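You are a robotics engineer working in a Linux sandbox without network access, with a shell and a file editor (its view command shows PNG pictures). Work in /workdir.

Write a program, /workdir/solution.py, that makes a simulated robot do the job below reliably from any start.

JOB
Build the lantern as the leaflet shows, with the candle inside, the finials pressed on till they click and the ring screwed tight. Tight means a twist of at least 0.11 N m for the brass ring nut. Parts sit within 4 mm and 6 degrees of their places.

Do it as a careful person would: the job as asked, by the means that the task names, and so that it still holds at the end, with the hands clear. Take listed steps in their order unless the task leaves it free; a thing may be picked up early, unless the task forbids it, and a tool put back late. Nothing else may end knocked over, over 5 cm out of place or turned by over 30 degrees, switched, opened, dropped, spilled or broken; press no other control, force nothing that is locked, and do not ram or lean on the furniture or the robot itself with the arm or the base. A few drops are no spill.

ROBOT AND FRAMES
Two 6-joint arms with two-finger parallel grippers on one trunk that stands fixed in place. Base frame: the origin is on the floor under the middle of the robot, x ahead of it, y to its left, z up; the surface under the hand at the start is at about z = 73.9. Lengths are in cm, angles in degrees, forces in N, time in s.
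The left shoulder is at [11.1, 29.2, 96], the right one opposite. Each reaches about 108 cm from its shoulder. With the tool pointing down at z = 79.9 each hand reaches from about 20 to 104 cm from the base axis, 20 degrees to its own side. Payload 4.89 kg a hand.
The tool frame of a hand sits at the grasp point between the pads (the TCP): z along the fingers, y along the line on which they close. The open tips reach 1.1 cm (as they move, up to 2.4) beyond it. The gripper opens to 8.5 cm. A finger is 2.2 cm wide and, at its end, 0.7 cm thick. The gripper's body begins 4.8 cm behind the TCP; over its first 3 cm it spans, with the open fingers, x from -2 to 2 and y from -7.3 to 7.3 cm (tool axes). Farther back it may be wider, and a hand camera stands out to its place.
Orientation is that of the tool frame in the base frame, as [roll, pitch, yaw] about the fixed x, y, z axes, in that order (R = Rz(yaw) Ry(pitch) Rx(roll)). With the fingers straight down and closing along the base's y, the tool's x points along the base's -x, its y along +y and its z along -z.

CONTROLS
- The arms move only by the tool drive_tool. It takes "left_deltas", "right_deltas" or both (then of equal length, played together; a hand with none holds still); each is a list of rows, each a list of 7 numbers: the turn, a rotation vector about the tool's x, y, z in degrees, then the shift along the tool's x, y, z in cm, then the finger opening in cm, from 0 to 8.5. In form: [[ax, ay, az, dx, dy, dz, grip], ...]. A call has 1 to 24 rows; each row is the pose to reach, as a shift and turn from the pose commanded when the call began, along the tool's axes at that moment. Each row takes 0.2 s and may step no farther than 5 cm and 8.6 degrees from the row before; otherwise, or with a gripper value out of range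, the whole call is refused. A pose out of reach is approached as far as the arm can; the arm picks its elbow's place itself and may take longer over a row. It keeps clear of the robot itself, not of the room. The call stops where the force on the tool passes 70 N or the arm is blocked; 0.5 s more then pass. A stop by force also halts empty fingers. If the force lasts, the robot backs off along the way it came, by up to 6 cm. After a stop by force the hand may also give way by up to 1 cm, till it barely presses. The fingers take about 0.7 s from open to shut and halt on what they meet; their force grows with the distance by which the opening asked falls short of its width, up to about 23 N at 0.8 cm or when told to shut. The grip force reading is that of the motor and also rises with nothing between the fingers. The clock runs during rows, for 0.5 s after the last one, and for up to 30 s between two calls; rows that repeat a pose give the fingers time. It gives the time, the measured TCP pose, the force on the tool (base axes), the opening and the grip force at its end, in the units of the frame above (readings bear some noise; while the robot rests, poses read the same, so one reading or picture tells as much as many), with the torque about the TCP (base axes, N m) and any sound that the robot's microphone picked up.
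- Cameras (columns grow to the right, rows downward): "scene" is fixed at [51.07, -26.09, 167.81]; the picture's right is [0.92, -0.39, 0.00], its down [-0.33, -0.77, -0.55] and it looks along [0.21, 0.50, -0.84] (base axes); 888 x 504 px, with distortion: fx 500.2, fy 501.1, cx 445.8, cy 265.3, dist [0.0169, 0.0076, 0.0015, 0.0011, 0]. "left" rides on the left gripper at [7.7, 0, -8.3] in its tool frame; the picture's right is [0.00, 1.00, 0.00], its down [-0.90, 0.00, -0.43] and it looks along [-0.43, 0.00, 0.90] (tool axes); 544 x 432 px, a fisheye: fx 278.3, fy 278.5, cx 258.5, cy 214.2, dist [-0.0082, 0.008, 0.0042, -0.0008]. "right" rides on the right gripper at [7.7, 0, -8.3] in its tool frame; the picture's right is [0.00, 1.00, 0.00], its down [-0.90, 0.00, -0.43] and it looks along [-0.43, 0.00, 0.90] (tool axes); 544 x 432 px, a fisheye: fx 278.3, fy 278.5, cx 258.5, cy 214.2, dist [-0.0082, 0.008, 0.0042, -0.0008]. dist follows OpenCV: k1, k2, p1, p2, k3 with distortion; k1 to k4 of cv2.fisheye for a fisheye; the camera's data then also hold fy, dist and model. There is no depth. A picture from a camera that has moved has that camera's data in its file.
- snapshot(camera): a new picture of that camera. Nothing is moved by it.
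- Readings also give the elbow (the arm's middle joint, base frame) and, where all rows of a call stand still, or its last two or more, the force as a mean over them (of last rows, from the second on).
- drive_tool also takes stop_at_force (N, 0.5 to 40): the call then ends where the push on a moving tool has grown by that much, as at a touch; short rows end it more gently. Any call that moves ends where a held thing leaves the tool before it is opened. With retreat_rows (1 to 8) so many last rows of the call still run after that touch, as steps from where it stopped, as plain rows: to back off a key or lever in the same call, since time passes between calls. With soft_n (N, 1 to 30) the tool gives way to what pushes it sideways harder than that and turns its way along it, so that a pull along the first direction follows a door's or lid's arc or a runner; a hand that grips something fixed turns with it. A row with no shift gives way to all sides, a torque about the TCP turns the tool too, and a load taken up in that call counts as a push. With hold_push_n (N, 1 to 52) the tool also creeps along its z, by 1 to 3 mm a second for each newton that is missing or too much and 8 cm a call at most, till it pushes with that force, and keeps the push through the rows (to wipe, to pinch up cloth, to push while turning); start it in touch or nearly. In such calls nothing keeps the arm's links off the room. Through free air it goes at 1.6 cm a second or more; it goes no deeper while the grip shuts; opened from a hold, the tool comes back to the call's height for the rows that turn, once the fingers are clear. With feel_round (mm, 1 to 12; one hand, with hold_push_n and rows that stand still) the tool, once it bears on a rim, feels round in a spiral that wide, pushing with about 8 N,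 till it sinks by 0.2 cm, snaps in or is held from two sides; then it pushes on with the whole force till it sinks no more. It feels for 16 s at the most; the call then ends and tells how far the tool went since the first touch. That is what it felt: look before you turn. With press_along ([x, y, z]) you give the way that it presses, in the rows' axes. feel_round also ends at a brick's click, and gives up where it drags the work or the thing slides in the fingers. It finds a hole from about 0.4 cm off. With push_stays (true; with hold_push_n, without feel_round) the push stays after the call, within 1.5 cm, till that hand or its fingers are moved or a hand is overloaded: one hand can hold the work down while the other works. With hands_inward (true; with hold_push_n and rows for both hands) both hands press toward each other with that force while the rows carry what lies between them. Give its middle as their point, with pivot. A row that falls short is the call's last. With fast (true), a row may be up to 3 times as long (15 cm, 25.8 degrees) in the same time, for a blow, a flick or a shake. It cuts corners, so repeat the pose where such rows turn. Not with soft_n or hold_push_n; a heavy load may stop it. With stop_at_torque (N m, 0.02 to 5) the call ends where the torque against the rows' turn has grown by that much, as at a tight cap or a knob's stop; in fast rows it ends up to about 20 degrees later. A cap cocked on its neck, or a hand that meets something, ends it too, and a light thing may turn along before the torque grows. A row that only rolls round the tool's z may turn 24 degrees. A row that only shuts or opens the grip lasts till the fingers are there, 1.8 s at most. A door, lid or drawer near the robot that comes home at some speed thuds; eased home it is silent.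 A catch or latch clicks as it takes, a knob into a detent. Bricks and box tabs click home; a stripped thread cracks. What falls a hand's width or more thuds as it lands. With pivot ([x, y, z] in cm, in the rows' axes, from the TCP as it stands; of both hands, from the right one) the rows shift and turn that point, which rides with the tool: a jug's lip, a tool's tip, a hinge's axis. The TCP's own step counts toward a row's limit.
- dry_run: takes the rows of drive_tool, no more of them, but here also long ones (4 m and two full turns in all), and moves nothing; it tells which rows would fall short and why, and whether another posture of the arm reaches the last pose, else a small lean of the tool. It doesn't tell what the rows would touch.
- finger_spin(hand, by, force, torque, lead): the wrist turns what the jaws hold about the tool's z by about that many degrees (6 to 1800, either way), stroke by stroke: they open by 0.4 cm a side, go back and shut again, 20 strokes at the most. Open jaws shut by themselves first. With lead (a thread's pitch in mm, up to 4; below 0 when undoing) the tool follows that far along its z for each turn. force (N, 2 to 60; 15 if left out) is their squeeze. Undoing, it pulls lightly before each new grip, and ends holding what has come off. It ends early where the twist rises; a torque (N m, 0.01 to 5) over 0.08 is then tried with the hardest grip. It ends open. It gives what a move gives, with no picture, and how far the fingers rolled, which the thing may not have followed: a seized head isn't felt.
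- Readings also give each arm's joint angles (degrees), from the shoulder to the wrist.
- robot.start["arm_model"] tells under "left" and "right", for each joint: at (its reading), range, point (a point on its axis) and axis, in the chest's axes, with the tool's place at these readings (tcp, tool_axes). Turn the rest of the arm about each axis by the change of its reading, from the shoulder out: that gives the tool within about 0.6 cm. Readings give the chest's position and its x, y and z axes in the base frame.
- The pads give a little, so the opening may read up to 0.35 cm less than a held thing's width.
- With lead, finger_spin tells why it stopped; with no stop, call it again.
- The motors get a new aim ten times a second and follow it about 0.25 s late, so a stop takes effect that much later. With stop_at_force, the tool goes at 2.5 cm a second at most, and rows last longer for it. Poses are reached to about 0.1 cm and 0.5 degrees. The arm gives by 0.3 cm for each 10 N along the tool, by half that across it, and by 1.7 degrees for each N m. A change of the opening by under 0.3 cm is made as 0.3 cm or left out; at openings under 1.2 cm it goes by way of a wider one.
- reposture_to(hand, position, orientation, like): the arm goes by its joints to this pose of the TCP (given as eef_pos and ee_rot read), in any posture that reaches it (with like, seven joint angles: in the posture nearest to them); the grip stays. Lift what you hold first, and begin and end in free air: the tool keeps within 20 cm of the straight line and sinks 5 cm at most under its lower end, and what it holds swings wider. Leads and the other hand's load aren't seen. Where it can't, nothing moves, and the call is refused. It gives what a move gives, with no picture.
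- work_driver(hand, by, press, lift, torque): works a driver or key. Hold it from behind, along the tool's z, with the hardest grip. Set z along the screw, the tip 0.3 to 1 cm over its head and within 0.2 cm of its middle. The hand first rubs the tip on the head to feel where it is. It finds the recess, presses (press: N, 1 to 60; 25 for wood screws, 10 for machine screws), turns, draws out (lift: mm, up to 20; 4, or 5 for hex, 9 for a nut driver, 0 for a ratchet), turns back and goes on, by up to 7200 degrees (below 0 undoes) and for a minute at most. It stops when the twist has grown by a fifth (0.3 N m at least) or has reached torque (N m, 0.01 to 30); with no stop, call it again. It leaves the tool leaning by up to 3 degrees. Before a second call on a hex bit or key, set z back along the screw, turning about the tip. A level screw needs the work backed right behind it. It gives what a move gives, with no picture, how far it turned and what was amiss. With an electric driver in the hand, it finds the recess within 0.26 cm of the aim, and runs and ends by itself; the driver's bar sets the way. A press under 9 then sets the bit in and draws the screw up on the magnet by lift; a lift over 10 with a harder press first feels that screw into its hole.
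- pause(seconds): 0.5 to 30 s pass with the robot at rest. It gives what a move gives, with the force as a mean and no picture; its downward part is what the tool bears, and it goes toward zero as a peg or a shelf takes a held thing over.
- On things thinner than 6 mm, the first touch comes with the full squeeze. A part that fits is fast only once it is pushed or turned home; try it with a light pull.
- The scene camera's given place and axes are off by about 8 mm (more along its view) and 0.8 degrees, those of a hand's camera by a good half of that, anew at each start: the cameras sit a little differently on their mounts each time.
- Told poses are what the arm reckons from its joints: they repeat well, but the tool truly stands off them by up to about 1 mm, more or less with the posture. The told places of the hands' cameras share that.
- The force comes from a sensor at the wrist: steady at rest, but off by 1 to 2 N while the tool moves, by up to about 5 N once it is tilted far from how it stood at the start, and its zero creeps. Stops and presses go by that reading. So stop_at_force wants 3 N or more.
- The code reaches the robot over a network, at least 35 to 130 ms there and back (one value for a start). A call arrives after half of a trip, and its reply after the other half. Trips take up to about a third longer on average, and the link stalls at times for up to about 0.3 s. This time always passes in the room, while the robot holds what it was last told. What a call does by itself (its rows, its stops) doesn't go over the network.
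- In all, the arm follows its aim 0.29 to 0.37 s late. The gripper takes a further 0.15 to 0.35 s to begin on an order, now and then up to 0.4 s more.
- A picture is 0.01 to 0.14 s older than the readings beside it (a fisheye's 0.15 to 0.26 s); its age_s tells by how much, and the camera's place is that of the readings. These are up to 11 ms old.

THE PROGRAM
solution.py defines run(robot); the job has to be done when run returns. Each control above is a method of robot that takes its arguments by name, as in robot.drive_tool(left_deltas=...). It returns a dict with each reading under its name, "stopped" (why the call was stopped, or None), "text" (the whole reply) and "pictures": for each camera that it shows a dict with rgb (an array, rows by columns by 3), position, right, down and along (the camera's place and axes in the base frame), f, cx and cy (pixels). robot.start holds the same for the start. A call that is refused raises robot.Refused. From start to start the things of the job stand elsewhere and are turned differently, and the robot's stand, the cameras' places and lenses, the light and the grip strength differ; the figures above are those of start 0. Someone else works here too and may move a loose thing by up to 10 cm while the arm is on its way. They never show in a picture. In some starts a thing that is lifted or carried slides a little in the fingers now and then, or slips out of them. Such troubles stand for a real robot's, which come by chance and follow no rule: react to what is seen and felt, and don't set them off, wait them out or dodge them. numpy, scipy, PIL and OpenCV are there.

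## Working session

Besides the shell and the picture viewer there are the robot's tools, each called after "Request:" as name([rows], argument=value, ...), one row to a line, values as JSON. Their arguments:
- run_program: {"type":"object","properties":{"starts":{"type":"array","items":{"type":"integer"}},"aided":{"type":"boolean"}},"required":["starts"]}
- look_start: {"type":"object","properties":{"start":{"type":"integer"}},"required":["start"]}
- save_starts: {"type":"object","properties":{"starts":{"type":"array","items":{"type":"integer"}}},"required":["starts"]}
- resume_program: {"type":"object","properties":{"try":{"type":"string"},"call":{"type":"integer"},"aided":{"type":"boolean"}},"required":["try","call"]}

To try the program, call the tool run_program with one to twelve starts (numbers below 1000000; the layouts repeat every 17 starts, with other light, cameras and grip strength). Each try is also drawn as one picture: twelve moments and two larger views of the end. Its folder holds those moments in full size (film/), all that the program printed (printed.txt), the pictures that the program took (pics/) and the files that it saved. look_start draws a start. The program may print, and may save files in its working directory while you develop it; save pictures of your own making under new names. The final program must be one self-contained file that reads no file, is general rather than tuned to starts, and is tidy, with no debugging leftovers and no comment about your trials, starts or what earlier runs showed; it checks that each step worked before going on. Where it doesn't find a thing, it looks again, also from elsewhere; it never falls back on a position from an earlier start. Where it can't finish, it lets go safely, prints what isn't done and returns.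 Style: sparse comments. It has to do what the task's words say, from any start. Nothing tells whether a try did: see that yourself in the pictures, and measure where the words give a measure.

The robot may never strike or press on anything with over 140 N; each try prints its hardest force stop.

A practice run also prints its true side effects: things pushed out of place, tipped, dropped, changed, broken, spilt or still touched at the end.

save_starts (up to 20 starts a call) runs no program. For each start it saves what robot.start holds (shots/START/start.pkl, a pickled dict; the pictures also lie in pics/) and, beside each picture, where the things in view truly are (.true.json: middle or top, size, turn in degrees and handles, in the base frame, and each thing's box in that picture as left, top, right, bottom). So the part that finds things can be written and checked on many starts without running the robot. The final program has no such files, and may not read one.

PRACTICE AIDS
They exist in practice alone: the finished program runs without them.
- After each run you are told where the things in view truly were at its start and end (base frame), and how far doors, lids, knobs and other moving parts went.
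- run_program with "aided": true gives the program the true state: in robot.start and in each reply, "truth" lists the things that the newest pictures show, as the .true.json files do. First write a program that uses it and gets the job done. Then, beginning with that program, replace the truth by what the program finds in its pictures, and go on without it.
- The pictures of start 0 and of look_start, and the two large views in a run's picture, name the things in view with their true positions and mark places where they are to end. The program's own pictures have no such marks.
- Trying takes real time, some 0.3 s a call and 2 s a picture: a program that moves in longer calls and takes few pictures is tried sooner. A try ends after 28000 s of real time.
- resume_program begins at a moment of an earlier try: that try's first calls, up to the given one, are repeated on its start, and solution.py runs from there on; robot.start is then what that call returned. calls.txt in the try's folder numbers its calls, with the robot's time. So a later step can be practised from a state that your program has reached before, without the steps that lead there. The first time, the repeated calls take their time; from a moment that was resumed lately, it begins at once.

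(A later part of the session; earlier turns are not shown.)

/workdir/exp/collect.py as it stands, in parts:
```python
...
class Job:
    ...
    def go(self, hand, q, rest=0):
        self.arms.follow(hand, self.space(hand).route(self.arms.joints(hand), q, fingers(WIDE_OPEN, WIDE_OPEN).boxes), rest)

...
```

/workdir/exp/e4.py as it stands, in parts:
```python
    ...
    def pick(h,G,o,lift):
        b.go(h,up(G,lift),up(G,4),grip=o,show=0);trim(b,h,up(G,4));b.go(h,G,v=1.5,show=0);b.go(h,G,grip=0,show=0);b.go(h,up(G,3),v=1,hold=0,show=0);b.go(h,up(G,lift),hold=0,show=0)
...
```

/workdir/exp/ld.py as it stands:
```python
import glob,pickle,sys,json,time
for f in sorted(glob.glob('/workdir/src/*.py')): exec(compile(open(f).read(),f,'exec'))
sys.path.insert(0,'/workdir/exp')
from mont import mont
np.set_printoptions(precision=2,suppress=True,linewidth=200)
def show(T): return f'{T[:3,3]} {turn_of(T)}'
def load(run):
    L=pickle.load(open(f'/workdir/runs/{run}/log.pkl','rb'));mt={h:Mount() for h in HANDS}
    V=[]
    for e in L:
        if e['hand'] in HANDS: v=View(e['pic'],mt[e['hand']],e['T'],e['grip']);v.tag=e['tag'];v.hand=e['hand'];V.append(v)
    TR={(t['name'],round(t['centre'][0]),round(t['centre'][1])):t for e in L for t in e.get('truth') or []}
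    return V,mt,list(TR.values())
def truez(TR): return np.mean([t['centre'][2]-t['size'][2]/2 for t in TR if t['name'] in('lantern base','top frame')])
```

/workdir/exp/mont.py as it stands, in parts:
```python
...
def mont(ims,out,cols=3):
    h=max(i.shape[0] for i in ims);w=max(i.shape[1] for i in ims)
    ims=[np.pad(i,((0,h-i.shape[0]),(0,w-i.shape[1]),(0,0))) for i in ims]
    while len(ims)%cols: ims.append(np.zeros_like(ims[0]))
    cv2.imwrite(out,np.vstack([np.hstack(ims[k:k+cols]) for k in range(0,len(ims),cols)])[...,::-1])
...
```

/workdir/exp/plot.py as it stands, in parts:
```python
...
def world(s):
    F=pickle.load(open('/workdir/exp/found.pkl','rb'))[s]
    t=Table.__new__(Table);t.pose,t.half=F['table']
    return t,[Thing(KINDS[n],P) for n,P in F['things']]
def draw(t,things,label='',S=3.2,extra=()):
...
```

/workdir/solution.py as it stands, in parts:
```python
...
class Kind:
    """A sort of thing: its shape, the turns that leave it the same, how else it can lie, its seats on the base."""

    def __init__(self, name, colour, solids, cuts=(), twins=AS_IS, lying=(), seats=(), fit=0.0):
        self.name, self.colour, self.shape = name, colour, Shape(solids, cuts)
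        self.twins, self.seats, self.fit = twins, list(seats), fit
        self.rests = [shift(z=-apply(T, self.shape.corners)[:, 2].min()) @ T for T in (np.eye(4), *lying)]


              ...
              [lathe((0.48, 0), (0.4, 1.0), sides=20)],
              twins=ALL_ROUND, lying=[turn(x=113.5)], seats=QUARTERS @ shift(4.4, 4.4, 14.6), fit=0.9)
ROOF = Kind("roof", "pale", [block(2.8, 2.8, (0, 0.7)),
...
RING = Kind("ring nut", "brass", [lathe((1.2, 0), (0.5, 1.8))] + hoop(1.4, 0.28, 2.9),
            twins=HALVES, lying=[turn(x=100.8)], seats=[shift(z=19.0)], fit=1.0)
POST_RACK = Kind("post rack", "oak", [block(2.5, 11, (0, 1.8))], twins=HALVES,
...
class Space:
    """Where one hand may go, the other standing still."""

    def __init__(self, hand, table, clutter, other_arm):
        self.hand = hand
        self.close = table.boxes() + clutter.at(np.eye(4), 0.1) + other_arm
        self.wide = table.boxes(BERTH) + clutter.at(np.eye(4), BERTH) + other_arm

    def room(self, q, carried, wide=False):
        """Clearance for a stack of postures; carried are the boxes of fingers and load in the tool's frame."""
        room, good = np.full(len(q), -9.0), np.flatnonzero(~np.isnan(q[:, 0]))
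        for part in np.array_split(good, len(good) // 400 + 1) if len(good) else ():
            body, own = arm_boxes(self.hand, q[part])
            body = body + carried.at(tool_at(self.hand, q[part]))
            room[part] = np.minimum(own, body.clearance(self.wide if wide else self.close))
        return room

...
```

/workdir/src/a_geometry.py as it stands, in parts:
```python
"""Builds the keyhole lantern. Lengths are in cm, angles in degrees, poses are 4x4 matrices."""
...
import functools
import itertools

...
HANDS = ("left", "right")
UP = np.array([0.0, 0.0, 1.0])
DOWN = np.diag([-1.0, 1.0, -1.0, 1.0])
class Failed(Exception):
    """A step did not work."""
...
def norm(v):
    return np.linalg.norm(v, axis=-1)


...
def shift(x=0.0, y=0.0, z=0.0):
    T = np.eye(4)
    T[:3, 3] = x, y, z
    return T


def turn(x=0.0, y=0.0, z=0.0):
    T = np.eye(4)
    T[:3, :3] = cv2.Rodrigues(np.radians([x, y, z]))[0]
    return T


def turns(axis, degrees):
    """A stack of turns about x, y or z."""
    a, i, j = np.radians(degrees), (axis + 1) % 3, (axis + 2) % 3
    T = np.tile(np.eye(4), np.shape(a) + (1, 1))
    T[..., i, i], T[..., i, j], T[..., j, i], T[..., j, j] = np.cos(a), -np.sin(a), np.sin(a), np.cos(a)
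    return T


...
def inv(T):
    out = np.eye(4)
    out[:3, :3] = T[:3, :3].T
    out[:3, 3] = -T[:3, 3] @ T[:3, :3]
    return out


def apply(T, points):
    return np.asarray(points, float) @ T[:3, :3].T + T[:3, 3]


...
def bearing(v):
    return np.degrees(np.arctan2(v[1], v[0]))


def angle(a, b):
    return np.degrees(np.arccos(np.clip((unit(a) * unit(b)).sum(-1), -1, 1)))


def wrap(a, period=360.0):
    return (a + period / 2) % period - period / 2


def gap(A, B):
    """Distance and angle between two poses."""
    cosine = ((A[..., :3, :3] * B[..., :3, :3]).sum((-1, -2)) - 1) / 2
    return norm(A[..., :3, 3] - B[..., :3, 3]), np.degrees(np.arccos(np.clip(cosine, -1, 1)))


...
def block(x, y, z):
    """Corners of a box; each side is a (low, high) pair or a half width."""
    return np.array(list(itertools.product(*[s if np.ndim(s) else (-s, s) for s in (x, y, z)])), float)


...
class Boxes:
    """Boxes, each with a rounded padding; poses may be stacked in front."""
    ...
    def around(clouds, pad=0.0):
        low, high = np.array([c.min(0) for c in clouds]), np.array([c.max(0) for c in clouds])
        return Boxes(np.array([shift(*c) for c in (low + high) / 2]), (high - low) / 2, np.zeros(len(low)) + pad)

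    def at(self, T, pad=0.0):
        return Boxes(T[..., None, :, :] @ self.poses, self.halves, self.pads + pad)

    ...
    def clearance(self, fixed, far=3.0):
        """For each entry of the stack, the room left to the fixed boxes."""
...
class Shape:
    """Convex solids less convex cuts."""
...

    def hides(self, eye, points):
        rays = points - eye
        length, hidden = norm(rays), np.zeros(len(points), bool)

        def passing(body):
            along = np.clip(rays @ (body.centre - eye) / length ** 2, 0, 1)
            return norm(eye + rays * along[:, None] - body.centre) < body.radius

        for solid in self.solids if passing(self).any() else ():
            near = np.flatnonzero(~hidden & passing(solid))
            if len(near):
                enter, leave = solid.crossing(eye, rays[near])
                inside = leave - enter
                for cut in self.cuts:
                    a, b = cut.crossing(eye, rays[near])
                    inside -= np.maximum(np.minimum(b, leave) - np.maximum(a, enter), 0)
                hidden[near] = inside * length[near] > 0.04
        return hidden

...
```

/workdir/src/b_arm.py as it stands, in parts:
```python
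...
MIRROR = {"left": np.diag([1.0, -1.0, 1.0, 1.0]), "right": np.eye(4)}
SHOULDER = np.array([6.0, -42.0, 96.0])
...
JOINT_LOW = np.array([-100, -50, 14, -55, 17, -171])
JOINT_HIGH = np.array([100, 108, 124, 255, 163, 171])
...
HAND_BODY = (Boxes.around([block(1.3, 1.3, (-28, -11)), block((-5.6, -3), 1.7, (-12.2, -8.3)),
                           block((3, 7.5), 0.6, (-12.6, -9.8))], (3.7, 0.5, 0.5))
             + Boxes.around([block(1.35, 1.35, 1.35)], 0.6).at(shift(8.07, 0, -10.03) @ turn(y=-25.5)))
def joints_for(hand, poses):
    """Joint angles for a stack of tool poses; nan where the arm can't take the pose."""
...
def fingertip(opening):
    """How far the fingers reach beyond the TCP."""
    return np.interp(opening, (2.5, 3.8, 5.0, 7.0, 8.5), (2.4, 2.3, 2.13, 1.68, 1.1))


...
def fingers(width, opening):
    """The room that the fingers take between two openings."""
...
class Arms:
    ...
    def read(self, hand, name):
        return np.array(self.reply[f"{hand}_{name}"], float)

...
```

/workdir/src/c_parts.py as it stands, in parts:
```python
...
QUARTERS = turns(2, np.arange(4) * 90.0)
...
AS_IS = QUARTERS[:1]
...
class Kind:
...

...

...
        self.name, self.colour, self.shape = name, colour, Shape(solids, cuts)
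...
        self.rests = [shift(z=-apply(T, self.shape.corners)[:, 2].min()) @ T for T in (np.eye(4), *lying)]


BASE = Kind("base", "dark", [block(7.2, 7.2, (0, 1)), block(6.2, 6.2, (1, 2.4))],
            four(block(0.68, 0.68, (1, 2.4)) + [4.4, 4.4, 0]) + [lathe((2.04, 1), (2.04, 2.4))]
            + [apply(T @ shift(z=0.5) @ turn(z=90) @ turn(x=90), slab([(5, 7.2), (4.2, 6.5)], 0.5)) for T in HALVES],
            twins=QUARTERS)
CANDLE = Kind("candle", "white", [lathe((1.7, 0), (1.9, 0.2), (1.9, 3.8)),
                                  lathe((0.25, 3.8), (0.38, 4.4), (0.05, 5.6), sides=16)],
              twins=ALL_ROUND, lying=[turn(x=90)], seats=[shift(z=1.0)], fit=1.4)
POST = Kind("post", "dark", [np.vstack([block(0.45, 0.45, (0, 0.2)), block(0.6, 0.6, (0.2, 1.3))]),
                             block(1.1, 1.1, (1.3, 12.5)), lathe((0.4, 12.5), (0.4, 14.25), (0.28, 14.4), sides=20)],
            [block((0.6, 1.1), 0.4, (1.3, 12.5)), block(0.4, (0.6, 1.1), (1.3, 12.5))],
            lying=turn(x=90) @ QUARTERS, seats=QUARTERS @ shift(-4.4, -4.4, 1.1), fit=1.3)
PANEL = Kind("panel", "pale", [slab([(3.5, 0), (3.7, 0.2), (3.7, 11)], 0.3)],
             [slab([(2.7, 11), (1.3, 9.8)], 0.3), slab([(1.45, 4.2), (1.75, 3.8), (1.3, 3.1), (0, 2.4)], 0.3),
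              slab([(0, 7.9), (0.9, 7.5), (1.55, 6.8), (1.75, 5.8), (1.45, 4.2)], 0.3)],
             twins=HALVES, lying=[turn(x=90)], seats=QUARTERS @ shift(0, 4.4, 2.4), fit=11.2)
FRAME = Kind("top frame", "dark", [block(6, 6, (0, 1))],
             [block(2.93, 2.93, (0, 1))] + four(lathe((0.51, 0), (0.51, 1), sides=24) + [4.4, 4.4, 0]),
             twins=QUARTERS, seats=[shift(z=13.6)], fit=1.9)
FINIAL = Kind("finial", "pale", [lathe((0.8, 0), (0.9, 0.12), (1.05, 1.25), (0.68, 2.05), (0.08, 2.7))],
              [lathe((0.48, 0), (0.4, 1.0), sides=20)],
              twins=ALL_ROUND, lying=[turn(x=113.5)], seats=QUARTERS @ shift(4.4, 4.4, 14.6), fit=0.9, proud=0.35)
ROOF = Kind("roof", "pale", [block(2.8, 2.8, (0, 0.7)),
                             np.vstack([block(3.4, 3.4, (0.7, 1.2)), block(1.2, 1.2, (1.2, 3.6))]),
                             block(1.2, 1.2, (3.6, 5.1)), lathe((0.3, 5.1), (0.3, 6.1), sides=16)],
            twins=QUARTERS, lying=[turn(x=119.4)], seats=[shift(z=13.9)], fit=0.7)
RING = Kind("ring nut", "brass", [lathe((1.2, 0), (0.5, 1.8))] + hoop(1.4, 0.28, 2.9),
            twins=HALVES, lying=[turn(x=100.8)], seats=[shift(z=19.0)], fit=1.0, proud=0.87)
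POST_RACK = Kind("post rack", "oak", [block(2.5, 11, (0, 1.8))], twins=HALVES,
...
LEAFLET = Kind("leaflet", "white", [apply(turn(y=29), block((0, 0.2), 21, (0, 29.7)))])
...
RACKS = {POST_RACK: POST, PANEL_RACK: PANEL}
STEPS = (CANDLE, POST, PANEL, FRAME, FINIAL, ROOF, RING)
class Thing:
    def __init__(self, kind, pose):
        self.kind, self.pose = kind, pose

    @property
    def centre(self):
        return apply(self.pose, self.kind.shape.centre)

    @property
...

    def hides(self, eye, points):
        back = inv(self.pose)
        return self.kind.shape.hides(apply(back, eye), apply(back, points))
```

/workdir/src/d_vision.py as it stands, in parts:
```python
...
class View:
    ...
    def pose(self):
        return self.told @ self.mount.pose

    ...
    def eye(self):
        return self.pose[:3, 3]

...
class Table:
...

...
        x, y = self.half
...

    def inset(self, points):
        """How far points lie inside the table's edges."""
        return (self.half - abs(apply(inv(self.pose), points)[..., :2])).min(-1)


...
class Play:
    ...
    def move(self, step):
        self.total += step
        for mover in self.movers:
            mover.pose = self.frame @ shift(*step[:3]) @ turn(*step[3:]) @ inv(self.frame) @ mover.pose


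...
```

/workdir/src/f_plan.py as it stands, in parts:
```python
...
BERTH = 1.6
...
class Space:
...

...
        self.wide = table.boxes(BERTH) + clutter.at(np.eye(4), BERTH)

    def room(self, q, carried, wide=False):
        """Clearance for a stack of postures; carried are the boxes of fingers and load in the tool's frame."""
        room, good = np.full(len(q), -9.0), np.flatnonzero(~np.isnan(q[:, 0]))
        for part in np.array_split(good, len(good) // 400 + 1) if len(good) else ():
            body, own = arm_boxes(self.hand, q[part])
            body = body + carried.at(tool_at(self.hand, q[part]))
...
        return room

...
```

View /workdir/v/a.png

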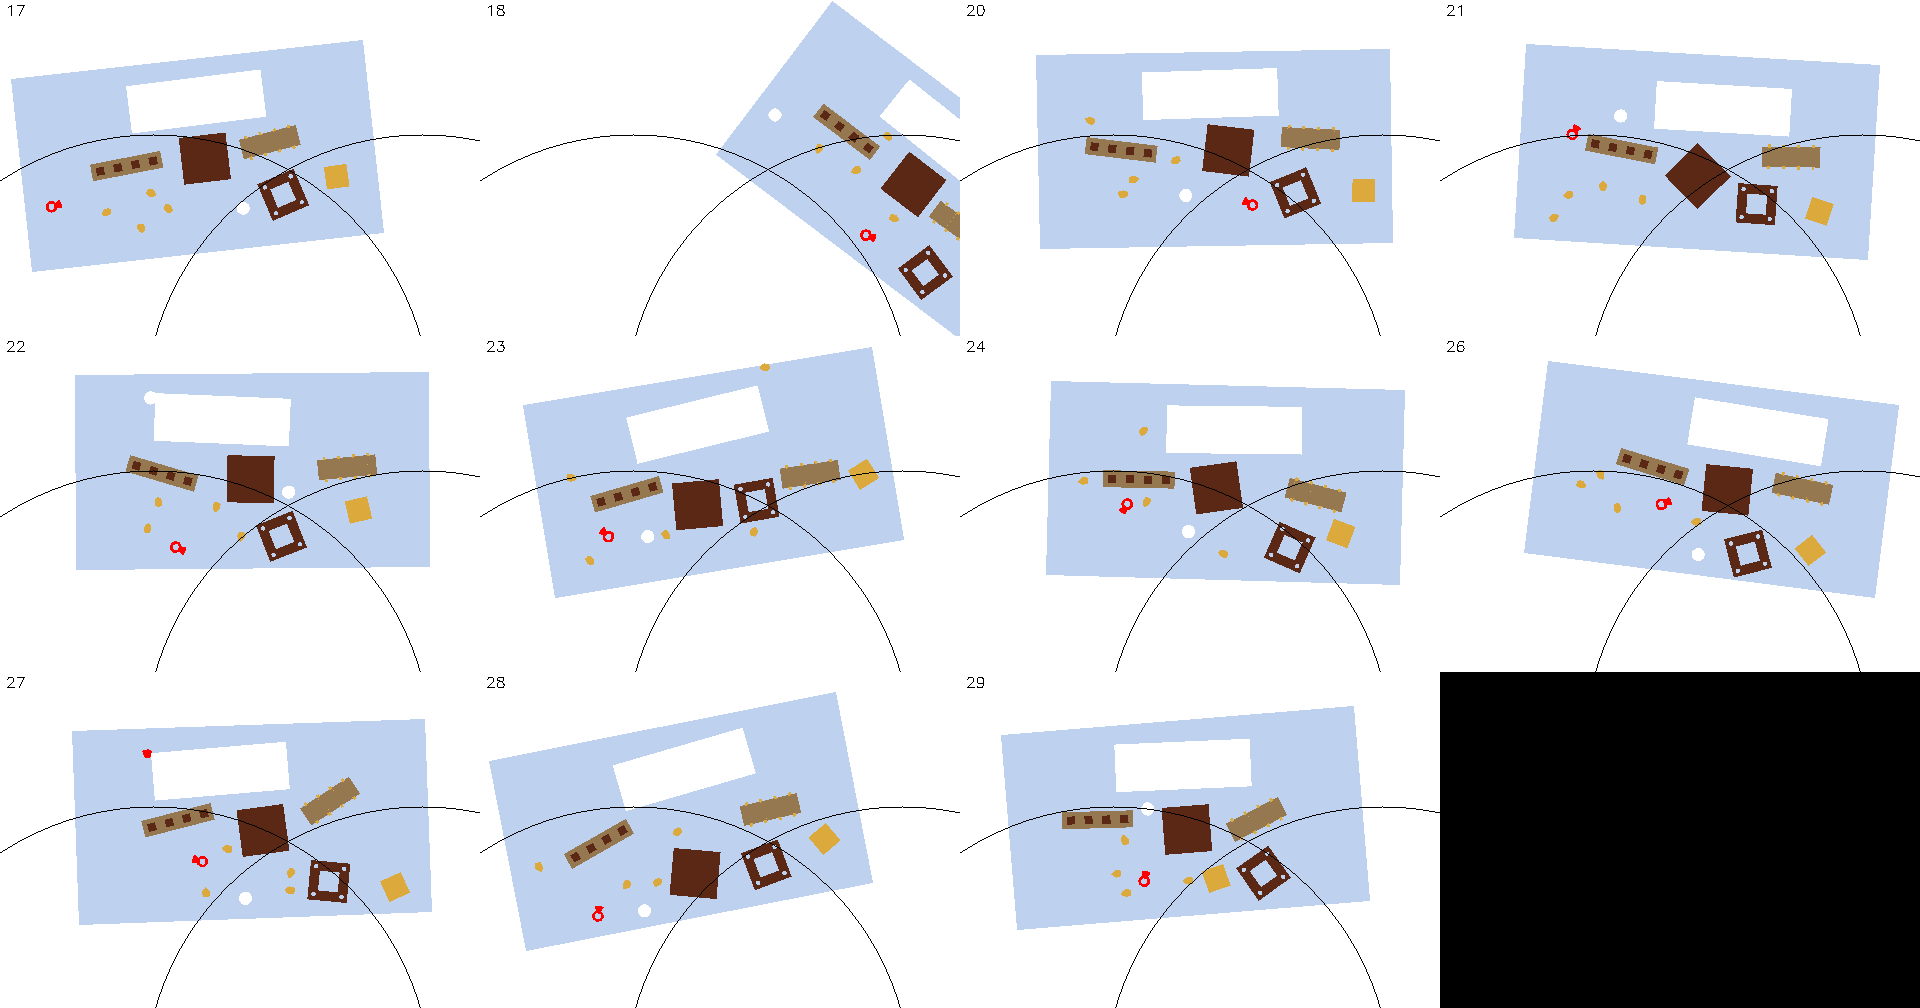

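```bash
cd /workdir && python - <<'E'
import re
p='src/c_parts.py';s=open(p).read()
s=s.replace('''    """A sort of thing: its shape, the turns that leave it the same, how else it can lie, its seats on the base."""

    def __init__(self, name, colour, solids, cuts=(), twins=AS_IS, lying=(), seats=(), fit=0.0):
        self.name, self.colour, self.shape = name, colour, Shape(solids, cuts)
        self.twins, self.seats, self.fit = twins, list(seats), fit
''','''    """A sort of thing: its shape, the turns that leave it the same, how else it can lie and its seats on the base.

    It enters a seat from the height fit, and the hand brings it down to the height proud."""

    def __init__(self, name, colour, solids, cuts=(), twins=AS_IS, lying=(), seats=(), fit=0.0, proud=0.0):
        self.name, self.colour, self.shape = name, colour, Shape(solids, cuts)
        self.twins, self.seats, self.fit, self.proud = twins, list(seats), fit, proud
''')
s=s.replace("shift(4.4, 4.4, 14.6), fit=0.9)","shift(4.4, 4.4, 14.6), fit=0.9, proud=0.35)")
s=s.replace("seats=[shift(z=19.0)], fit=1.0)","seats=[shift(z=19.0)], fit=1.0, proud=0.87)")
s=s.replace('''    def hides(self, eye, points):
        back''','''    @property
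    def boxes(self):
        return self.kind.shape.boxes.at(self.pose)

    def hides(self, eye, points):
        back''')
open(p,'w').write(s)
E
cat > src/g_moves.py <<'E'


class Hold:
    """Grips at one place of a part: tool poses in its frame, tilted about the line on which the fingers close.

    A pad entry tells where the place lies on the pads: off their middle, and behind their ends."""

    def __init__(self, kind, place, yaws, width, opening, tilts, pads, cost=0.0, seats=True):
        self.width, self.opening, self.seats = width, opening, seats
        self.boxes = fingers(width, opening).boxes
        grips = list(itertools.product(yaws, tilts, pads))
        poses = np.array([shift(*place) @ turn(z=yaw) @ DOWN @ turn(y=tilt) @ shift(off, 0, depth - fingertip(width))
                          for yaw, tilt, (off, depth) in grips])
        costs = np.array([cost + 0.4 / min(depth, 1.1 - abs(off)) + 0.2 / depth for _, _, (off, depth) in grips])
        palm = HAND_BODY + Boxes.around([block(2.0, 7.3, (-9.3, -4.8))], 0.3)
        free = palm.at(poses).clearance(kind.shape.boxes) > 0
        self.poses, self.costs = poses[free], costs[free]


def fan(limit, step):
    return np.arange(-limit, limit + 1, step)


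def both_sides(*pads):
    return sorted({(side * off, depth) for off, depth in pads for side in (-1, 1)})


HOLDS = {
    BASE: [Hold(BASE, (0, -3.96, 1.85), (0, 180), 4.5, 6.2, fan(30, 10), both_sides((0, 0.6), (0.5, 0.4)))],
    CANDLE: [Hold(CANDLE, (0, 0, 2.8), [0], 3.8, 5.8, fan(75, 15), both_sides((0, 1.1), (0.2, 0.7)))],
    POST: [Hold(POST, (0, 0, 11.0), (0, 90, 180, 270), 2.2, 3.8, fan(90, 10), both_sides((0, 1.6), (0, 0.9), (0.4, 0.6)))],
    PANEL: [Hold(PANEL, (0, 0, 8.9), [0], 0.6, 2.2, fan(40, 8), both_sides((0, 1.5), (0, 0.8))),
            Hold(PANEL, (0, 0, 7.0), [90], 7.4, 8.5, fan(90, 15), both_sides((0, 0.2), (0.9, 0.12)), seats=False)],
    FRAME: [Hold(FRAME, (0, 4.46, 0.5), (0, 180), 3.1, 5.0, fan(24, 8), both_sides((0, 0.38), (0.4, 0.28), (0.7, 0.22)))],
    FINIAL: [Hold(FINIAL, (0, 0, 1.25), [0], 2.1, 3.6, fan(136, 8), both_sides((0, 0.85), (0.2, 0.55), (0.5, 0.55)))],
    ROOF: [Hold(ROOF, (0, 0, 4.4), [0], 2.4, 4.4, fan(30, 10), [(0, 0.7)]),
           Hold(ROOF, (0, 0, 4.4), [0], 2.4, 4.4, (-70, -55, 55, 70), both_sides((0.5, 0.5)))],
    RING: [Hold(RING, (0, 0, 3.6), [0], 0.55, 3.0, [0], [(0, 1.6)]),
           Hold(RING, (0, 0, 2.9), [90], 3.35, 5.0, fan(136, 8), both_sides((0, 0.42), (0.4, 0.34), (0.76, 0.3)), seats=False)],
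}
LANTERN = Boxes.around([block(7.2, 7.2, (0, 2.4)), block(6, 6, (0, 17))])
HOVER = 5.0
Move = collections.namedtuple("Move", "cost hand hold grip pick goal place lift")


def strain(q):
    """A cost for postures near the ends of the joints' ranges."""
    slack = np.minimum(q - JOINT_LOW, JOINT_HIGH - q) / [10, 10, 16, 15, 25, 15]
    return np.nan_to_num((np.maximum(1 - slack, 0) ** 2).sum(-1) * 2, nan=np.inf)


class Stop:
    """A pose of a part on its way, with the cost and the best twin for each grip of each hand there."""

    def __init__(self, spaces, kind, pose, seat=False):
        self.pose, self.lift = pose, kind.fit + 2.5 if seat else HOVER
        self.grips, costs, twins = [], [], []
        for space, hold in itertools.product(spaces, HOLDS[kind]):
            tools = pose @ kind.twins @ hold.poses[:, None]
            lean, skew = angle(tools[..., :3, 2], -UP), abs(tools[..., 2, 1])
            cost = np.where((lean < 105) & (skew < 0.55) & (hold.seats or not seat), lean / 40 + 8 * skew, np.inf)
            if seat:
                cost += np.maximum(-tools[..., 2, 0], 0) ** 2 * 4
            for height in (0, self.lift, *np.arange(1.5, self.lift - 1, 2.5)):
                live = np.isfinite(cost)
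                q = joints_for(space.hand, shift(z=height) @ tools[live])
                room = space.room(q, hold.boxes)
                cost[live] += np.where(room > 0, 0, np.inf)
                if height in (0, self.lift):
                    cost[live] += strain(q) / 2 + np.maximum(1 - room, 0) ** 2
            self.grips += [(space.hand, hold, grip) for grip in hold.poses]
            costs.append(cost.min(1) + hold.costs / 2)
            twins.append(kind.twins[cost.argmin(1)])
        self.costs, self.twins = np.hstack(costs), np.vstack(twins)


class Bench:
    """What stands where on the table, and how to get a part from one place to another."""

    def __init__(self, table, things):
        self.table, self.things, self.built = table, things, []

    def all(self, *kinds):
        return [thing for thing in self.things if thing.kind in kinds]

    def loose(self, *kinds):
        return [thing for thing in self.all(*kinds) if thing not in self.built]

    @property
    def base(self):
        return self.all(BASE)[0]

    def clutter(self, *but):
        return functools.reduce(Boxes.__add__, [thing.boxes for thing in self.things if thing not in but])

    def seats(self, kind):
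        """The empty seats for a kind, the farthest first."""
        empty = [seat for seat in kind.seats
                 if all(gap(self.base.pose @ seat, part.pose)[0] > 2 for part in self.built if part.kind is kind)]
        return sorted(empty, key=lambda seat: -(self.base.pose @ seat)[0, 3])

    def free_places(self, part, avoid=None):
        """Roomy places on the table within easy reach, the best first."""
        places, fixed = self.table.grid(2.0), self.clutter(part) + LANTERN.at(self.base.pose if avoid is None else avoid, 4)
        size = np.ptp(part.kind.shape.corners, axis=0).max() * 0.6
        room = Boxes.around([block(0, 0, (0, 20))], size).at(places).clearance(fixed, 12.0)
        inset, reach = self.table.inset(places[:, :3, 3]) - size, np.array([span(hand, places) for hand in HANDS])
        cost = 12 / np.maximum(room, 0.1) + 12 / np.clip(inset, 0.1, 12) + np.maximum(reach.min(0) - 78, 0) / 3
        cost += Boxes.around([block(0, 0, (40, 40))]).at(places).clearance(self.table.boxes(), 35.0) / -6
        cost[(room < 1.5) | (inset < 2)] = np.inf
        for stretch in (np.maximum(reach.max(0) - 84, 0) / 3, gap(places, part.pose)[0] / 15) * 2:
            best = np.argmin(cost + stretch)
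            if np.isfinite(cost[best]):
                yield places[best]
                cost[gap(places, places[best])[0] < 7] = np.inf

    def layovers(self, part):
        """Batches of poses in which a part can be put down to take it anew."""
        kind = part.kind
        for rack in self.all(*[rack for rack in RACKS if RACKS[rack] is kind]):
            slots = [rack.pose @ slot for slot in rack.kind.seats]
            yield [slot @ T for slot in slots for T in (QUARTERS if kind is POST else AS_IS)
                   if all(gap(slot, other.pose)[0] > 2 for other in self.all(kind) if other is not part)]
        for place in self.free_places(part):
            yield resting(part, place)

    def plan(self, part, goals, seat=False, shunned=()):
        """The first move on the cheapest way of a part to one of the goals."""
        spaces = [Space(hand, self.table, self.clutter(part)) for hand in HANDS]
        stops = [Stop(spaces, part.kind, part.pose)] + [Stop(spaces, part.kind, goal, seat) for goal in goals]
        extra = [sum(2.0 * (hand == move.hand and gap(grip, move.grip)[1] < 12) for move in shunned)
                 for hand, _, grip in stops[0].grips]
        for tried, batch in enumerate(itertools.chain([[]], self.layovers(part))):
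            stops += [Stop(spaces, part.kind, pose) for pose in batch]
            costs = np.array([stop.costs for stop in stops])
            legs = costs[:, None] + costs + extra + 3
            total, before = dijkstra(legs.min(-1), indices=0, return_predecessors=True)
            end = 1 + total[1:len(goals) + 1].argmin()
            if total[end] < 11 + 6 * tried or np.isinf(costs[0].min() + costs[1:len(goals) + 1].min()):
                break
        cost = total[end]
        if np.isinf(cost):
            raise Failed(f"no grip brings the {part.kind.name} to its place")
        while before[end]:
            end = before[end]
        way = legs[0, end].argmin()
        return Move(cost, *stops[0].grips[way], stops[0].twins[way], stops[end].pose, stops[end].twins[way], stops[end].lift)


def span(hand, poses):
    return norm((poses[..., :3, 3] - MIRROR[hand][:3, :3] @ SHOULDER)[..., :2])


def resting(part, place):
    """Poses of a part about a place on the table: standing, or lying as it does now."""
    kind, poses = part.kind, []
    for k, rest in enumerate(kind.rests):
        if (k or kind not in RACKS.values()) and (not k or abs(rest[2, 2] - part.pose[2, 2]) < 0.3):
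            yaws = np.arange(0, 360 if k else 360 / len(kind.twins), 45.0 if k or kind is RING else 30.0)
            poses += list(place @ turns(2, yaws) @ shift(*-apply(rest, kind.shape.centre)[:2]) @ rest)
    return poses
E
python - <<'E'
p='/workdir/src/a_geometry.py';s=open(p).read()
s=s.replace("import functools\n","import collections\nimport functools\n");open(p,'w').write(s)
p='/workdir/src/d_vision.py';s=open(p).read()
s=s.replace('''    def inset(self, points):''','''    def grid(self, step):
        x, y = self.half
        return np.array([self.pose @ shift(a, b) for a in np.arange(-x, x, step) for b in np.arange(-y, y, step)])

    def inset(self, points):''');open(p,'w').write(s)
p='/workdir/src/f_plan.py';s=open(p).read()
s=s.replace('''    """Where one hand may go, the other standing still."""

    def __init__(self, hand, table, clutter, other_arm):
        self.hand = hand
        self.close = table.boxes() + clutter.at(np.eye(4), 0.1) + other_arm
        self.wide = table.boxes(BERTH) + clutter.at(np.eye(4), BERTH) + other_arm
''','''    """Where one hand may go."""

    def __init__(self, hand, table, clutter):
        self.hand, self.floor = hand, table.height + 0.06
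        self.close = table.boxes(-1.0) + clutter.at(np.eye(4), 0.1)
        self.wide = table.boxes(BERTH) + clutter.at(np.eye(4), BERTH)
''')
s=s.replace('''            room[part] = np.minimum(own, body.clearance(self.wide if wide else self.close))
''','''            lowest = (body.poses[..., 2, 3] - (abs(body.poses[..., 2, :3]) * body.halves).sum(-1) - body.pads).min(1)
            clear = body.clearance(self.wide if wide else self.close, 1.0)
            room[part] = np.where(lowest > self.floor, np.minimum(own, clear), np.minimum(clear, -1))
''')
open(p,'w').write(s)
E
cat > exp/t8.py <<'E'
exec(open('/workdir/exp/plot.py').read())
for s in eval(sys.argv[1]):
    t,things=world(s);things=[a for a in things if a.kind is LEAFLET or apply(inv(t.pose),a.centre)[0]<19]
    b=Bench(t,things);print('START',s)
    for k in STEPS:
        for seat in b.seats(k):
            goal=b.base.pose@seat;part=b.loose(k)[0];t0=time.time()
            try:
                m=b.plan(part,[shift(z=k.proud)@goal],True)
                print(' ',k.name,m.hand[0],round(m.cost,1),'lean',round(angle((part.pose@m.pick@m.grip)[:3,2],-UP)),round(angle((m.goal@m.place@m.grip)[:3,2],-UP)),'relay' if gap(m.goal,goal)[0]>1 else '',f'{time.time()-t0:.1f}s',end=';')
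            except Failed as e: print(' ',k.name,'FAIL',f'{time.time()-t0:.1f}s',end=';')
            part.pose=goal;b.built.append(part)
    print()
E
python exp/t8.py "[17,18,21,28]"
```

```text
START 17
  candle l 4.0 lean 0 0  0.1s;  post l 3.5 lean 0 0  0.0s;  post l 3.5 lean 0 0  0.0s;  post l 3.5 lean 0 0  0.0s;  post l 3.5 lean 0 0  0.0s;  panel FAIL 0.1s;  panel l 5.5 lean 16 16  0.0s;  panel l 4.3 lean 8 8  0.0s;  panel l 3.5 lean 0 0  0.0s;  top frame l 4.6 lean 0 0  0.0s;  finial FAIL 2.1s;  finial FAIL 2.0s;  finial FAIL 2.3s;  finial l 8.3 lean 25 88  0.3s;  roof l 4.6 lean 10 10  0.0s;  ring nut l 17.0 lean 19 19 relay 0.3s;
START 18
  candle r 6.0 lean 30 30  0.1s;  post r 3.5 lean 0 0  0.0s;  post r 3.5 lean 0 0  0.0s;  post r 4.0 lean 10 10  0.0s;  post r 4.8 lean 20 20  0.0s;  panel r 3.8 lean 0 0  0.0s;  panel r 3.8 lean 0 0  0.0s;  panel r 3.8 lean 0 0  0.0s;  panel r 5.5 lean 16 16  0.0s;  top frame r 7.2 lean 24 24  0.0s;  finial FAIL 0.3s;  finial r 8.9 lean 9 104  0.2s;  finial FAIL 0.2s;  finial r 9.7 lean 25 88  0.2s;  roof r 5.1 lean 20 20  0.0s;  ring nut l 11.0 lean 45 56 relay 0.3s;
START 21
  candle l 5.0 lean 15 15  0.1s;  post l 3.5 lean 0 0  0.0s;  post l 3.5 lean 0 0  0.0s;  post l 3.5 lean 0 0  0.0s;  post l 3.5 lean 0 0  0.0s;  panel FAIL 0.1s;  panel r 5.5 lean 16 16  0.0s;  panel r 4.5 lean 8 8  0.0s;  panel r 3.7 lean 0 0  0.0s;  top frame l 4.6 lean 0 0  0.1s;  finial FAIL 2.3s;  finial l 8.8 lean 26 88  0.3s;  finial FAIL 2.3s;  finial FAIL 2.2s;  roof r 4.5 lean 10 10  0.0s;  ring nut l 17.9 lean 11 11 relay 0.4s;
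START 28
  candle l 4.4 lean 0 0  0.1s;  post l 3.5 lean 0 0  0.0s;  post l 3.5 lean 0 0  0.0s;  post l 3.5 lean 0 0  0.0s;  post l 3.5 lean 0 0  0.0s;  panel FAIL 0.1s;  panel FAIL 0.1s;  panel l 5.3 lean 16 16  0.0s;  panel l 4.0 lean 8 8  0.0s;  top frame l 4.6 lean 0 0  0.0s;  finial FAIL 0.2s;  finial FAIL 2.3s;  finial l 12.8 lean 15 14 relay 0.9s;  finial FAIL 2.3s;  roof r 4.9 lean 20 20  0.0s;  ring nut l 15.9 lean 3 3 relay 0.3s;
```

```bash
cd /workdir && cat > exp/t9.py <<'E'
exec(open('/workdir/exp/plot.py').read())
def desc(st,h):
    out={}
    for (hand,hold,g),c in zip(st.grips,st.costs):
        if hand==h and np.isfinite(c):
            p=apply(inv(g),[0,0,1.25]);tilt=round(np.degrees(np.arctan2(g[2,0],-g[2,2])))
            out.setdefault((round(float(p[0]),1),round(float(2.4-p[2]),2)),[]).append(tilt)
    return {k:sorted(x for x in v if abs(x)>50) for k,v in out.items()}
t,things=world(17);b=Bench(t,things)
for k in STEPS[:4]:
    for seat in b.seats(k): part=b.loose(k)[0];part.pose=b.base.pose@seat;b.built.append(part)
part=b.loose(FINIAL)[0];sp=[Space(h,t,b.clutter(part)) for h in HANDS]
for f in b.loose(FINIAL)[:2]: print('pick',desc(Stop([Space('left',t,b.clutter(f))],FINIAL,f.pose),'left'))
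for seat in b.seats(FINIAL): print('seat',desc(Stop(sp,FINIAL,shift(z=.35)@b.base.pose@seat,True),'left'))
print(apply(FINIAL.rests[1],[0,0,1.25]))
E
python exp/t9.py
```

```text
pick {(0.5, 0.55): [96, 104, 112, 120], (0.2, 0.55): [96, 104, 112, 120, 128], (-0.2, 0.55): [104, 112, 120, 128, 136], (-0.5, 0.55): [104, 112, 120, 128, 136], (0.0, 0.85): [112]}
pick {(0.5, 0.55): [-136, -128, -120, -112, -104, 88, 96, 104, 112, 120], (0.2, 0.55): [-136, -128, -120, -112, -104, 88, 96, 104, 112, 120, 128], (-0.2, 0.55): [-128, -120, -112, -104, -96, -88, 104, 112, 120, 128, 136], (-0.5, 0.55): [-120, -112, -104, -96, -88, 104, 112, 120, 128, 136], (0.0, 0.85): [-112, 112]}
seat {(0.5, 0.55): [-80, -72, -64, -56], (0.2, 0.55): [-80, -72, -64, -56, 56, 64, 72], (0.0, 0.85): [-72, -64, -56, 56, 64, 72], (-0.2, 0.55): [-72, -64, -56, 56, 64, 72, 80], (-0.5, 0.55): [56, 64, 72, 80]}
seat {(0.5, 0.55): [-80, -72, -64, -56], (0.2, 0.55): [-80, -72, -64, -56, 56, 64, 72], (0.0, 0.85): [-72, -64, -56, 56, 64, 72], (-0.2, 0.55): [-72, -64, -56, 56, 64, 72], (-0.5, 0.55): [56, 64, 72, 80]}
seat {(0.5, 0.55): [-88, -80, -72, -64, -56], (0.2, 0.55): [-80, -72, -64, -56, 56, 64, 72, 80], (0.0, 0.85): [-80, -72, -64, -56, 56, 64, 72, 80], (-0.2, 0.55): [-80, -72, -64, -56, 56, 64, 72, 80], (-0.5, 0.55): [56, 64, 72, 80]}
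seat {(0.5, 0.55): [-104, -88, -80, -72, -64, -56], (0.2, 0.55): [-104, -80, -72, -64, -56, 56, 64, 72, 80, 88], (0.0, 0.85): [-80, -72, -64, -56, 56, 64, 72, 80], (-0.2, 0.55): [-80, -72, -64, -56, 56, 64, 72, 80, 88, 104], (-0.5, 0.55): [56, 64, 72, 80, 88, 104]}
[ 0.   -1.15  0.96]
```

```bash
cd /workdir && cat >> exp/t9.py <<'E'
for pl in b.free_places(part): print(pl[:3,3])
pl=next(b.free_places(part))
for P in resting(part,pl)[:5]: print('relay',list(desc(Stop(sp,FINIAL,P),'left').items())[:1])
h=HOLDS[FINIAL][0];P=resting(part,pl)[1]
for g in h.poses:
    if round(np.degrees(np.arctan2(g[2,0],-g[2,2])))==80:
        for T in P@FINIAL.twins@g:
            if abs(T[2,1])<.1 and T[2,2]<0:
                body=h.boxes.at(T);print(apply(inv(g),[0,0,1.25]),(body.poses[..., 2, 3] - (abs(body.poses[..., 2, :3]) * body.halves).sum(-1) - body.pads)-t.height)
E
python exp/t9.py | tail -n +8
```

```text
[72.94  1.45 73.88]
[65.94 46.96 73.88]
[68.31  6.98 73.88]
[65.91 28.85 73.88]
relay [((0.5, 0.55), [])]
relay [((0.5, 0.55), [-136, -128, -120, -112, -104, 80, 88, 96, 104, 112, 120])]
relay [((0.5, 0.55), [-136, -128, -120, -112, -104, 88, 96, 104, 112, 120])]
relay [((0.5, 0.55), [-136, -128, -120, -112, -104, 80, 88, 96, 104, 112, 120])]
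relay [((0.5, 0.55), [-136, -128, -120, -112, -104, 72, 80, 88, 96, 104, 112, 120])]
[0.5  0.   1.85] [5.68 0.17 0.17 0.67 0.67 3.18 3.18 3.26 3.26]
[0.2  0.   1.85] [5.51 0.01 0.01 0.51 0.51 3.01 3.01 3.1  3.1 ]
[-0.    0.    1.55] [ 5.15 -0.35 -0.35  0.15  0.15  2.65  2.65  2.74  2.74]
[-0.2   0.    1.85] [ 5.29 -0.21 -0.21  0.29  0.29  2.79  2.79  2.88  2.88]
[-0.5   0.    1.85] [ 5.13 -0.38 -0.38  0.12  0.12  2.62  2.62  2.71  2.71]
```

```bash
cd /workdir && python - <<'E'
p='src/c_parts.py';s=open(p).read()
s=s.replace("fit=0.9, proud=0.35)","fit=0.9, proud=0.4)");open(p,'w').write(s)
p='src/g_moves.py';s=open(p).read()
s=s.replace("both_sides((0, 0.85), (0.2, 0.55), (0.5, 0.55)))],","both_sides((0, 0.85), (0.3, 0.6), (0.33, 0.48)))],")
s=s.replace('''    def __init__(self, table, things):
        self.table, self.things, self.built = table, things, []
''','''    def __init__(self, table, things):
        self.table, self.things, self.built = table, things, []
        self.shunned = []
''')
s=s.replace('''    def plan(self, part, goals, seat=False, shunned=()):''','''    def plan(self, part, goals, seat=False):''')
s=s.replace('''        extra = [sum(2.0 * (hand == move.hand and gap(grip, move.grip)[1] < 12) for move in shunned)
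                 for hand, _, grip in stops[0].grips]''','''        extra = [sum(2.0 * (hand == move.hand and hold is move.hold and gap(grip, move.grip)[1] < 12)
                     for move in self.shunned) for hand, hold, grip in stops[0].grips]''')
s=s.replace('''        cost = total[end]
        if np.isinf(cost):
            raise Failed(f"no grip brings the {part.kind.name} to its place")
        while before[end]:
            end = before[end]
        way = legs[0, end].argmin()
        return Move(cost, *stops[0].grips[way], stops[0].twins[way], stops[end].pose, stops[end].twins[way], stops[end].lift)
''','''        cost = total[end]
        while before[end] > 0:
            end = before[end]
        way = legs[0, end].argmin()
        (hand, hold, grip), twin = stops[0].grips[way], stops[0].twins[way]
        return Move(cost, part, hand, hold, grip, twin, stops[end].pose @ stops[end].twins[way], seat and end <= len(goals))

    def next_move(self, kind):
        """The next move toward filling a seat of this kind."""
        for seat in self.seats(kind):
            moves = [self.plan(part, [shift(z=kind.proud) @ self.base.pose @ seat], True) for part in self.loose(kind)]
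            if any(np.isfinite(move.cost) for move in moves):
                return min(moves, key=lambda move: move.cost)
        raise Failed(f"no {kind.name} is found that can be brought to its place")

    def in_the_way(self, site):
        """Parts that could not be taken with the lantern at the site."""
        def shut_in(part):
            spaces = [Space(hand, self.table, LANTERN.at(site, 0.7)) for hand in HANDS]
            return (part.boxes.at(AS_IS).clearance(LANTERN.at(site)) < min(gap(site, self.base.pose)[0], 1.5)
                    or Stop(spaces, part.kind, part.pose).costs.min() > 3)

        return [part for part in self.loose(CANDLE, FRAME, FINIAL, ROOF, RING)
                if gap(site, part.pose)[0] < 24 and shut_in(part)]

    def next_clearing(self, site):
        """The next move toward having the base at the site with room around it, if any is left."""
        for part in self.in_the_way(site):
            return self.plan(part, [pose for place in self.free_places(part, site) for pose in resting(part, place)])
        if gap(site, self.base.pose)[0] > 1:
            return self.plan(self.base, [site])

    def rehearse(self, site):
        """The cost of the whole job with the base at the site."""
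        twin, cost = Bench(self.table, [Thing(thing.kind, thing.pose) for thing in self.things]), 0
        while cost < 60 and (move := twin.next_clearing(site)):
            cost, move.part.pose = cost + move.cost + 2, move.goal
        for kind in STEPS:
            for seat in twin.seats(kind)[:len(twin.loose(kind))]:
                goal, part = twin.base.pose @ seat, max(twin.loose(kind), key=lambda part: part.pose[0, 3])
                cost, part.pose = cost + min(twin.plan(part, [shift(z=kind.proud) @ goal], True).cost, 60), goal
                twin.built.append(part)
        return cost

    def best_site(self):
        sites = (self.table.grid(2.0)[:, None] @ turns(2, np.arange(0, 90, 22.5))).reshape(-1, 4, 4)
        corners = sites[:, None, :3, :3] @ block(7.2, 7.2, 0)[..., None] + sites[:, None, :3, 3:]
        sites = sites[self.table.inset(corners[..., 0]).min(1) > 3]
        cost = 30 / self.table.inset(sites[:, :3, 3])
        for kind, easy in ((PANEL, 80), (POST, 84)):
            for part in self.loose(kind):
                cost += (np.maximum(span(min(HANDS, key=lambda hand: span(hand, part.pose)), sites) - easy, 0) / 5) ** 2
        for thing in self.things:
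            room = LANTERN.at(sites).clearance(thing.boxes, 8.0)
            if thing.kind in (LEAFLET, *RACKS):
                cost += np.where(room > 2, 12 / np.maximum(room, 2), np.inf)
            elif thing.kind is not BASE:
                cost += 5 * (room < 1.5) + (8 - np.maximum(room, 0)) / 4
        trials = [self.base.pose]
        for _ in range(4):
            trials.append(sites[cost.argmin()])
            distance, swing = gap(sites, trials[-1])
            cost += 20 * np.exp(-(distance / 7) ** 2) * (abs(wrap(swing, 90)) < 30)
        return min(trials, key=self.rehearse)
''')
s=s.replace('"cost hand hold grip pick goal place lift"','"cost part hand hold grip twin goal seats"')
open(p,'w').write(s)
E
cat > exp/t8.py <<'E'
exec(open('/workdir/exp/plot.py').read())
old=Bench.rehearse
def reh(s,site): c=old(s,site);print(f'[{site[0,3]:.0f},{site[1,3]:.0f} {wrap(bearing(site[:3,0]),90):.0f}: {c:.0f}]',end='');return c
Bench.rehearse=reh
def d(m): return f"{m.part.kind.name[:4]} {m.hand[0]} {m.cost:.0f} {angle((m.part.pose@m.twin@m.grip)[:3,2],-UP):.0f}/{angle((m.goal@m.grip)[:3,2],-UP):.0f}{'' if m.seats else '*'};"
ims=[]
for s in eval(sys.argv[1]):
    t,things=world(s);things=[a for a in things if a.kind is LEAFLET or apply(inv(t.pose),a.centre)[0]<19]
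    b=Bench(t,things);print('START',s,end=' ');t0=time.time();site=b.best_site();print(f' {time.time()-t0:.0f}s')
    ims.append(draw(t,things,s,extra=[Thing(BASE,site)]))
    try:
        while m:=b.next_clearing(site): print(d(m),end=' ');m.part.pose=m.goal
        for k in STEPS:
            while b.seats(k):
                m=b.next_move(k);print(d(m),end=' ');m.part.pose=m.goal
                if m.seats: b.built.append(m.part);m.part.pose=shift(z=-k.proud)@m.goal
    except Failed as e: print('FAIL',e)
    print(f' {time.time()-t0:.0f}s',flush=True)
mont(ims,sys.argv[2],3)
E
export OMP_NUM_THREADS=1; python exp/t8.py "[17,18,20,21,22,23]" v/a.png > /tmp/o1 & python exp/t8.py "[24,26,27,28,29]" v/b.png > /tmp/o2; wait; cat /tmp/o1 /tmp/o2
```

```text
START 17 [86,26 7: 156][68,25 6: 164][71,-3 6: 115][73,-1 -39: 112][71,19 -39: 111] 14s
cand l 4 0/0*; base l 4 0/0*; cand l 4 0/0; post l 3 0/0; post l 3 0/0; post l 3 0/0; post l 3 0/0; pane l 4 0/0; pane l 4 8/8; pane l 5 16/16; pane r 5 16/16; top  l 5 0/0; fini l 8 33/80; fini l 10 41/72; fini l 7 17/96; fini l 12 1/1*; fini r 8 49/64; roof r 4 10/10; ring l 17 19/19*; ring l 11 45/56*; ring l 3 0/0;  21s
START 18 [77,-45 -37: 152][65,-85 -15: 151][65,-85 30: 151][54,-80 -15: 159][54,-80 30: 150] 8s
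base r 4 0/0*; cand r 6 30/30; post r 3 0/0; post r 3 0/0; post r 4 10/10; post r 5 20/20; pane r 4 0/0; pane r 3 0/0; pane r 4 0/0; pane r 3 0/0; top  r 7 24/24; fini r 8 49/64; fini r 8 49/64; fini r 7 9/104; FAIL no finial is found that can be brought to its place
 11s
START 20 [88,6 -7: 314][72,3 1: 108][71,-13 1: 110][72,3 -44: 106][70,13 1: 105] 14s
cand l 4 0/0*; base l 4 0/0*; cand l 4 0/0; post l 3 0/0; post l 3 0/0; post l 3 0/0; post l 4 10/10; pane r 4 8/8; pane r 4 0/0; pane r 4 8/8; pane r 4 8/8; top  l 5 0/0; fini l 8 41/72; fini l 8 25/88; fini l 8 41/72; fini l 13 15/14*; fini r 8 49/64; roof r 4 0/0; ring l 11 45/56*; ring l 3 0/0;  21s
START 21 [80,10 44: 160][69,10 -4: 107][71,9 42: 110][68,-6 -4: 113][71,-3 42: 113] 17s
base l 4 0/0*; cand l 5 15/15; post l 3 0/0; post l 3 0/0; post l 3 0/0; post l 3 0/0; pane r 4 0/0; pane r 3 0/0; pane r 4 0/0; pane r 3 0/0; top  l 5 0/0; fini l 8 41/72; fini l 9 42/72; fini l 12 1/1*; fini r 8 49/64; fini l 12 7/6*; fini r 8 49/64; roof r 4 0/0; ring l 18 11/11*; ring l 11 45/56*; ring l 3 0/0;  28s
START 22 [90,12 -1: 373][75,-2 0: 115][77,-2 -44: 115][75,-16 0: 111][75,4 0: 125] 17s
roof r 4 0/0*; base l 4 0/0*; cand r 4 0/0; post l 5 30/30; post l 4 10/10; post l 4 10/10; post l 3 0/0; pane r 4 8/8; pane r 4 8/8; pane r 4 8/8; pane r 4 8/8; top  r 5 0/0; fini r 8 49/64; fini l 8 49/64; fini l 9 41/72; fini l 12 1/1*; fini l 8 49/64; roof r 4 0/0; ring l 16 3/3*; ring l 11 45/56*; ring r 3 0/0;  24s
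START 23 [82,22 5: 379][78,-7 10: 163][75,7 10: 163][78,3 -36: 161][73,19 10: 268] 22s
top  l 5 0/0*; fini l 4 1/1*; base l 4 0/0*; cand l 4 0/0; post l 3 0/0; post l 3 0/0; post l 3 0/0; post l 4 10/10; pane r 4 8/8; pane r 5 16/16; pane r 4 8/8; pane r 4 8/8; top  l 5 0/0; fini l 8 49/64; fini l 9 41/72; fini l 9 25/88; FAIL no finial is found that can be brought to its place
 28s
START 24 [88,10 8: 423][77,0 -24: 163][79,2 21: 219][70,-10 -2: 160][72,-10 44: 161] 17s
top  l 5 0/0*; base l 4 0/0*; cand l 4 0/0; post l 3 0/0; post l 4 0/0; post l 3 0/0; post l 3 0/0; pane r 4 0/0; pane r 4 0/0; pane r 3 0/0; pane r 3 0/0; top  l 5 0/0; fini l 8 49/64; fini l 9 41/72; fini l 13 23/23*; fini r 8 49/64; FAIL no finial is found that can be brought to its place
 24s
START 26 [87,0 -6: 257][70,-7 -7: 104][75,-4 38: 103][68,-23 -7: 104][77,-2 -7: 104] 9s
top  r 5 0/0*; base l 4 0/0*; cand r 4 0/0; post l 5 0/0; post l 5 10/10; post l 5 20/20; post l 4 10/10; pane r 4 0/0; pane r 4 0/0; pane r 4 0/0; pane r 3 0/0; top  r 5 0/0; fini l 8 49/64; fini l 8 49/64; fini l 8 49/64; fini l 8 49/64; roof r 4 0/0; ring l 11 45/56*; ring l 3 0/0;  13s
START 27 [86,8 8: 255][71,-14 2: 106][73,-14 -43: 110][78,8 -20: 114][76,6 24: 174] 19s
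top  l 5 0/0*; base l 4 0/0*; cand r 4 0/0; post l 4 10/10; post l 3 0/0; post l 3 0/0; post l 3 0/0; pane r 4 8/8; pane r 5 8/8; pane r 5 16/16; pane r 5 16/16; top  l 5 0/0; fini r 8 17/96; fini l 8 49/64; fini l 8 49/64; fini l 11 49/64; roof r 4 0/0; ring l 11 45/56*; ring r 3 0/0;  26s
START 28 [72,23 -5: 271][72,17 11: 214][75,1 11: 162][75,11 -34: 215][73,21 -34: 212] 14s
top  l 5 0/0*; base l 4 0/0*; cand l 4 0/0; post l 3 0/0; post l 3 0/0; post l 3 0/0; post l 3 0/0; pane l 4 8/8; pane l 5 16/16; pane r 6 16/16; pane r 5 16/16; top  l 5 0/0; fini l 8 49/64; fini l 8 49/64; fini l 10 41/72; FAIL no finial is found that can be brought to its place
 18s
START 29 [86,19 5: 208][73,-9 5: 106][75,-11 -40: 111][72,5 5: 111][74,-17 5: 112] 16s
top  l 5 0/0*; base l 4 0/0*; cand l 4 0/0; post l 4 10/10; post l 3 0/0; post l 3 0/0; post l 3 0/0; pane l 4 8/8; pane r 4 8/8; pane r 4 8/8; pane r 4 8/8; top  l 5 0/0; fini l 8 41/72; fini l 9 33/80; fini l 9 41/72; fini l 12 1/1*; fini l 8 49/64; roof l 4 0/0; ring r 12 53/48*; ring r 3 0/0;  24s
```

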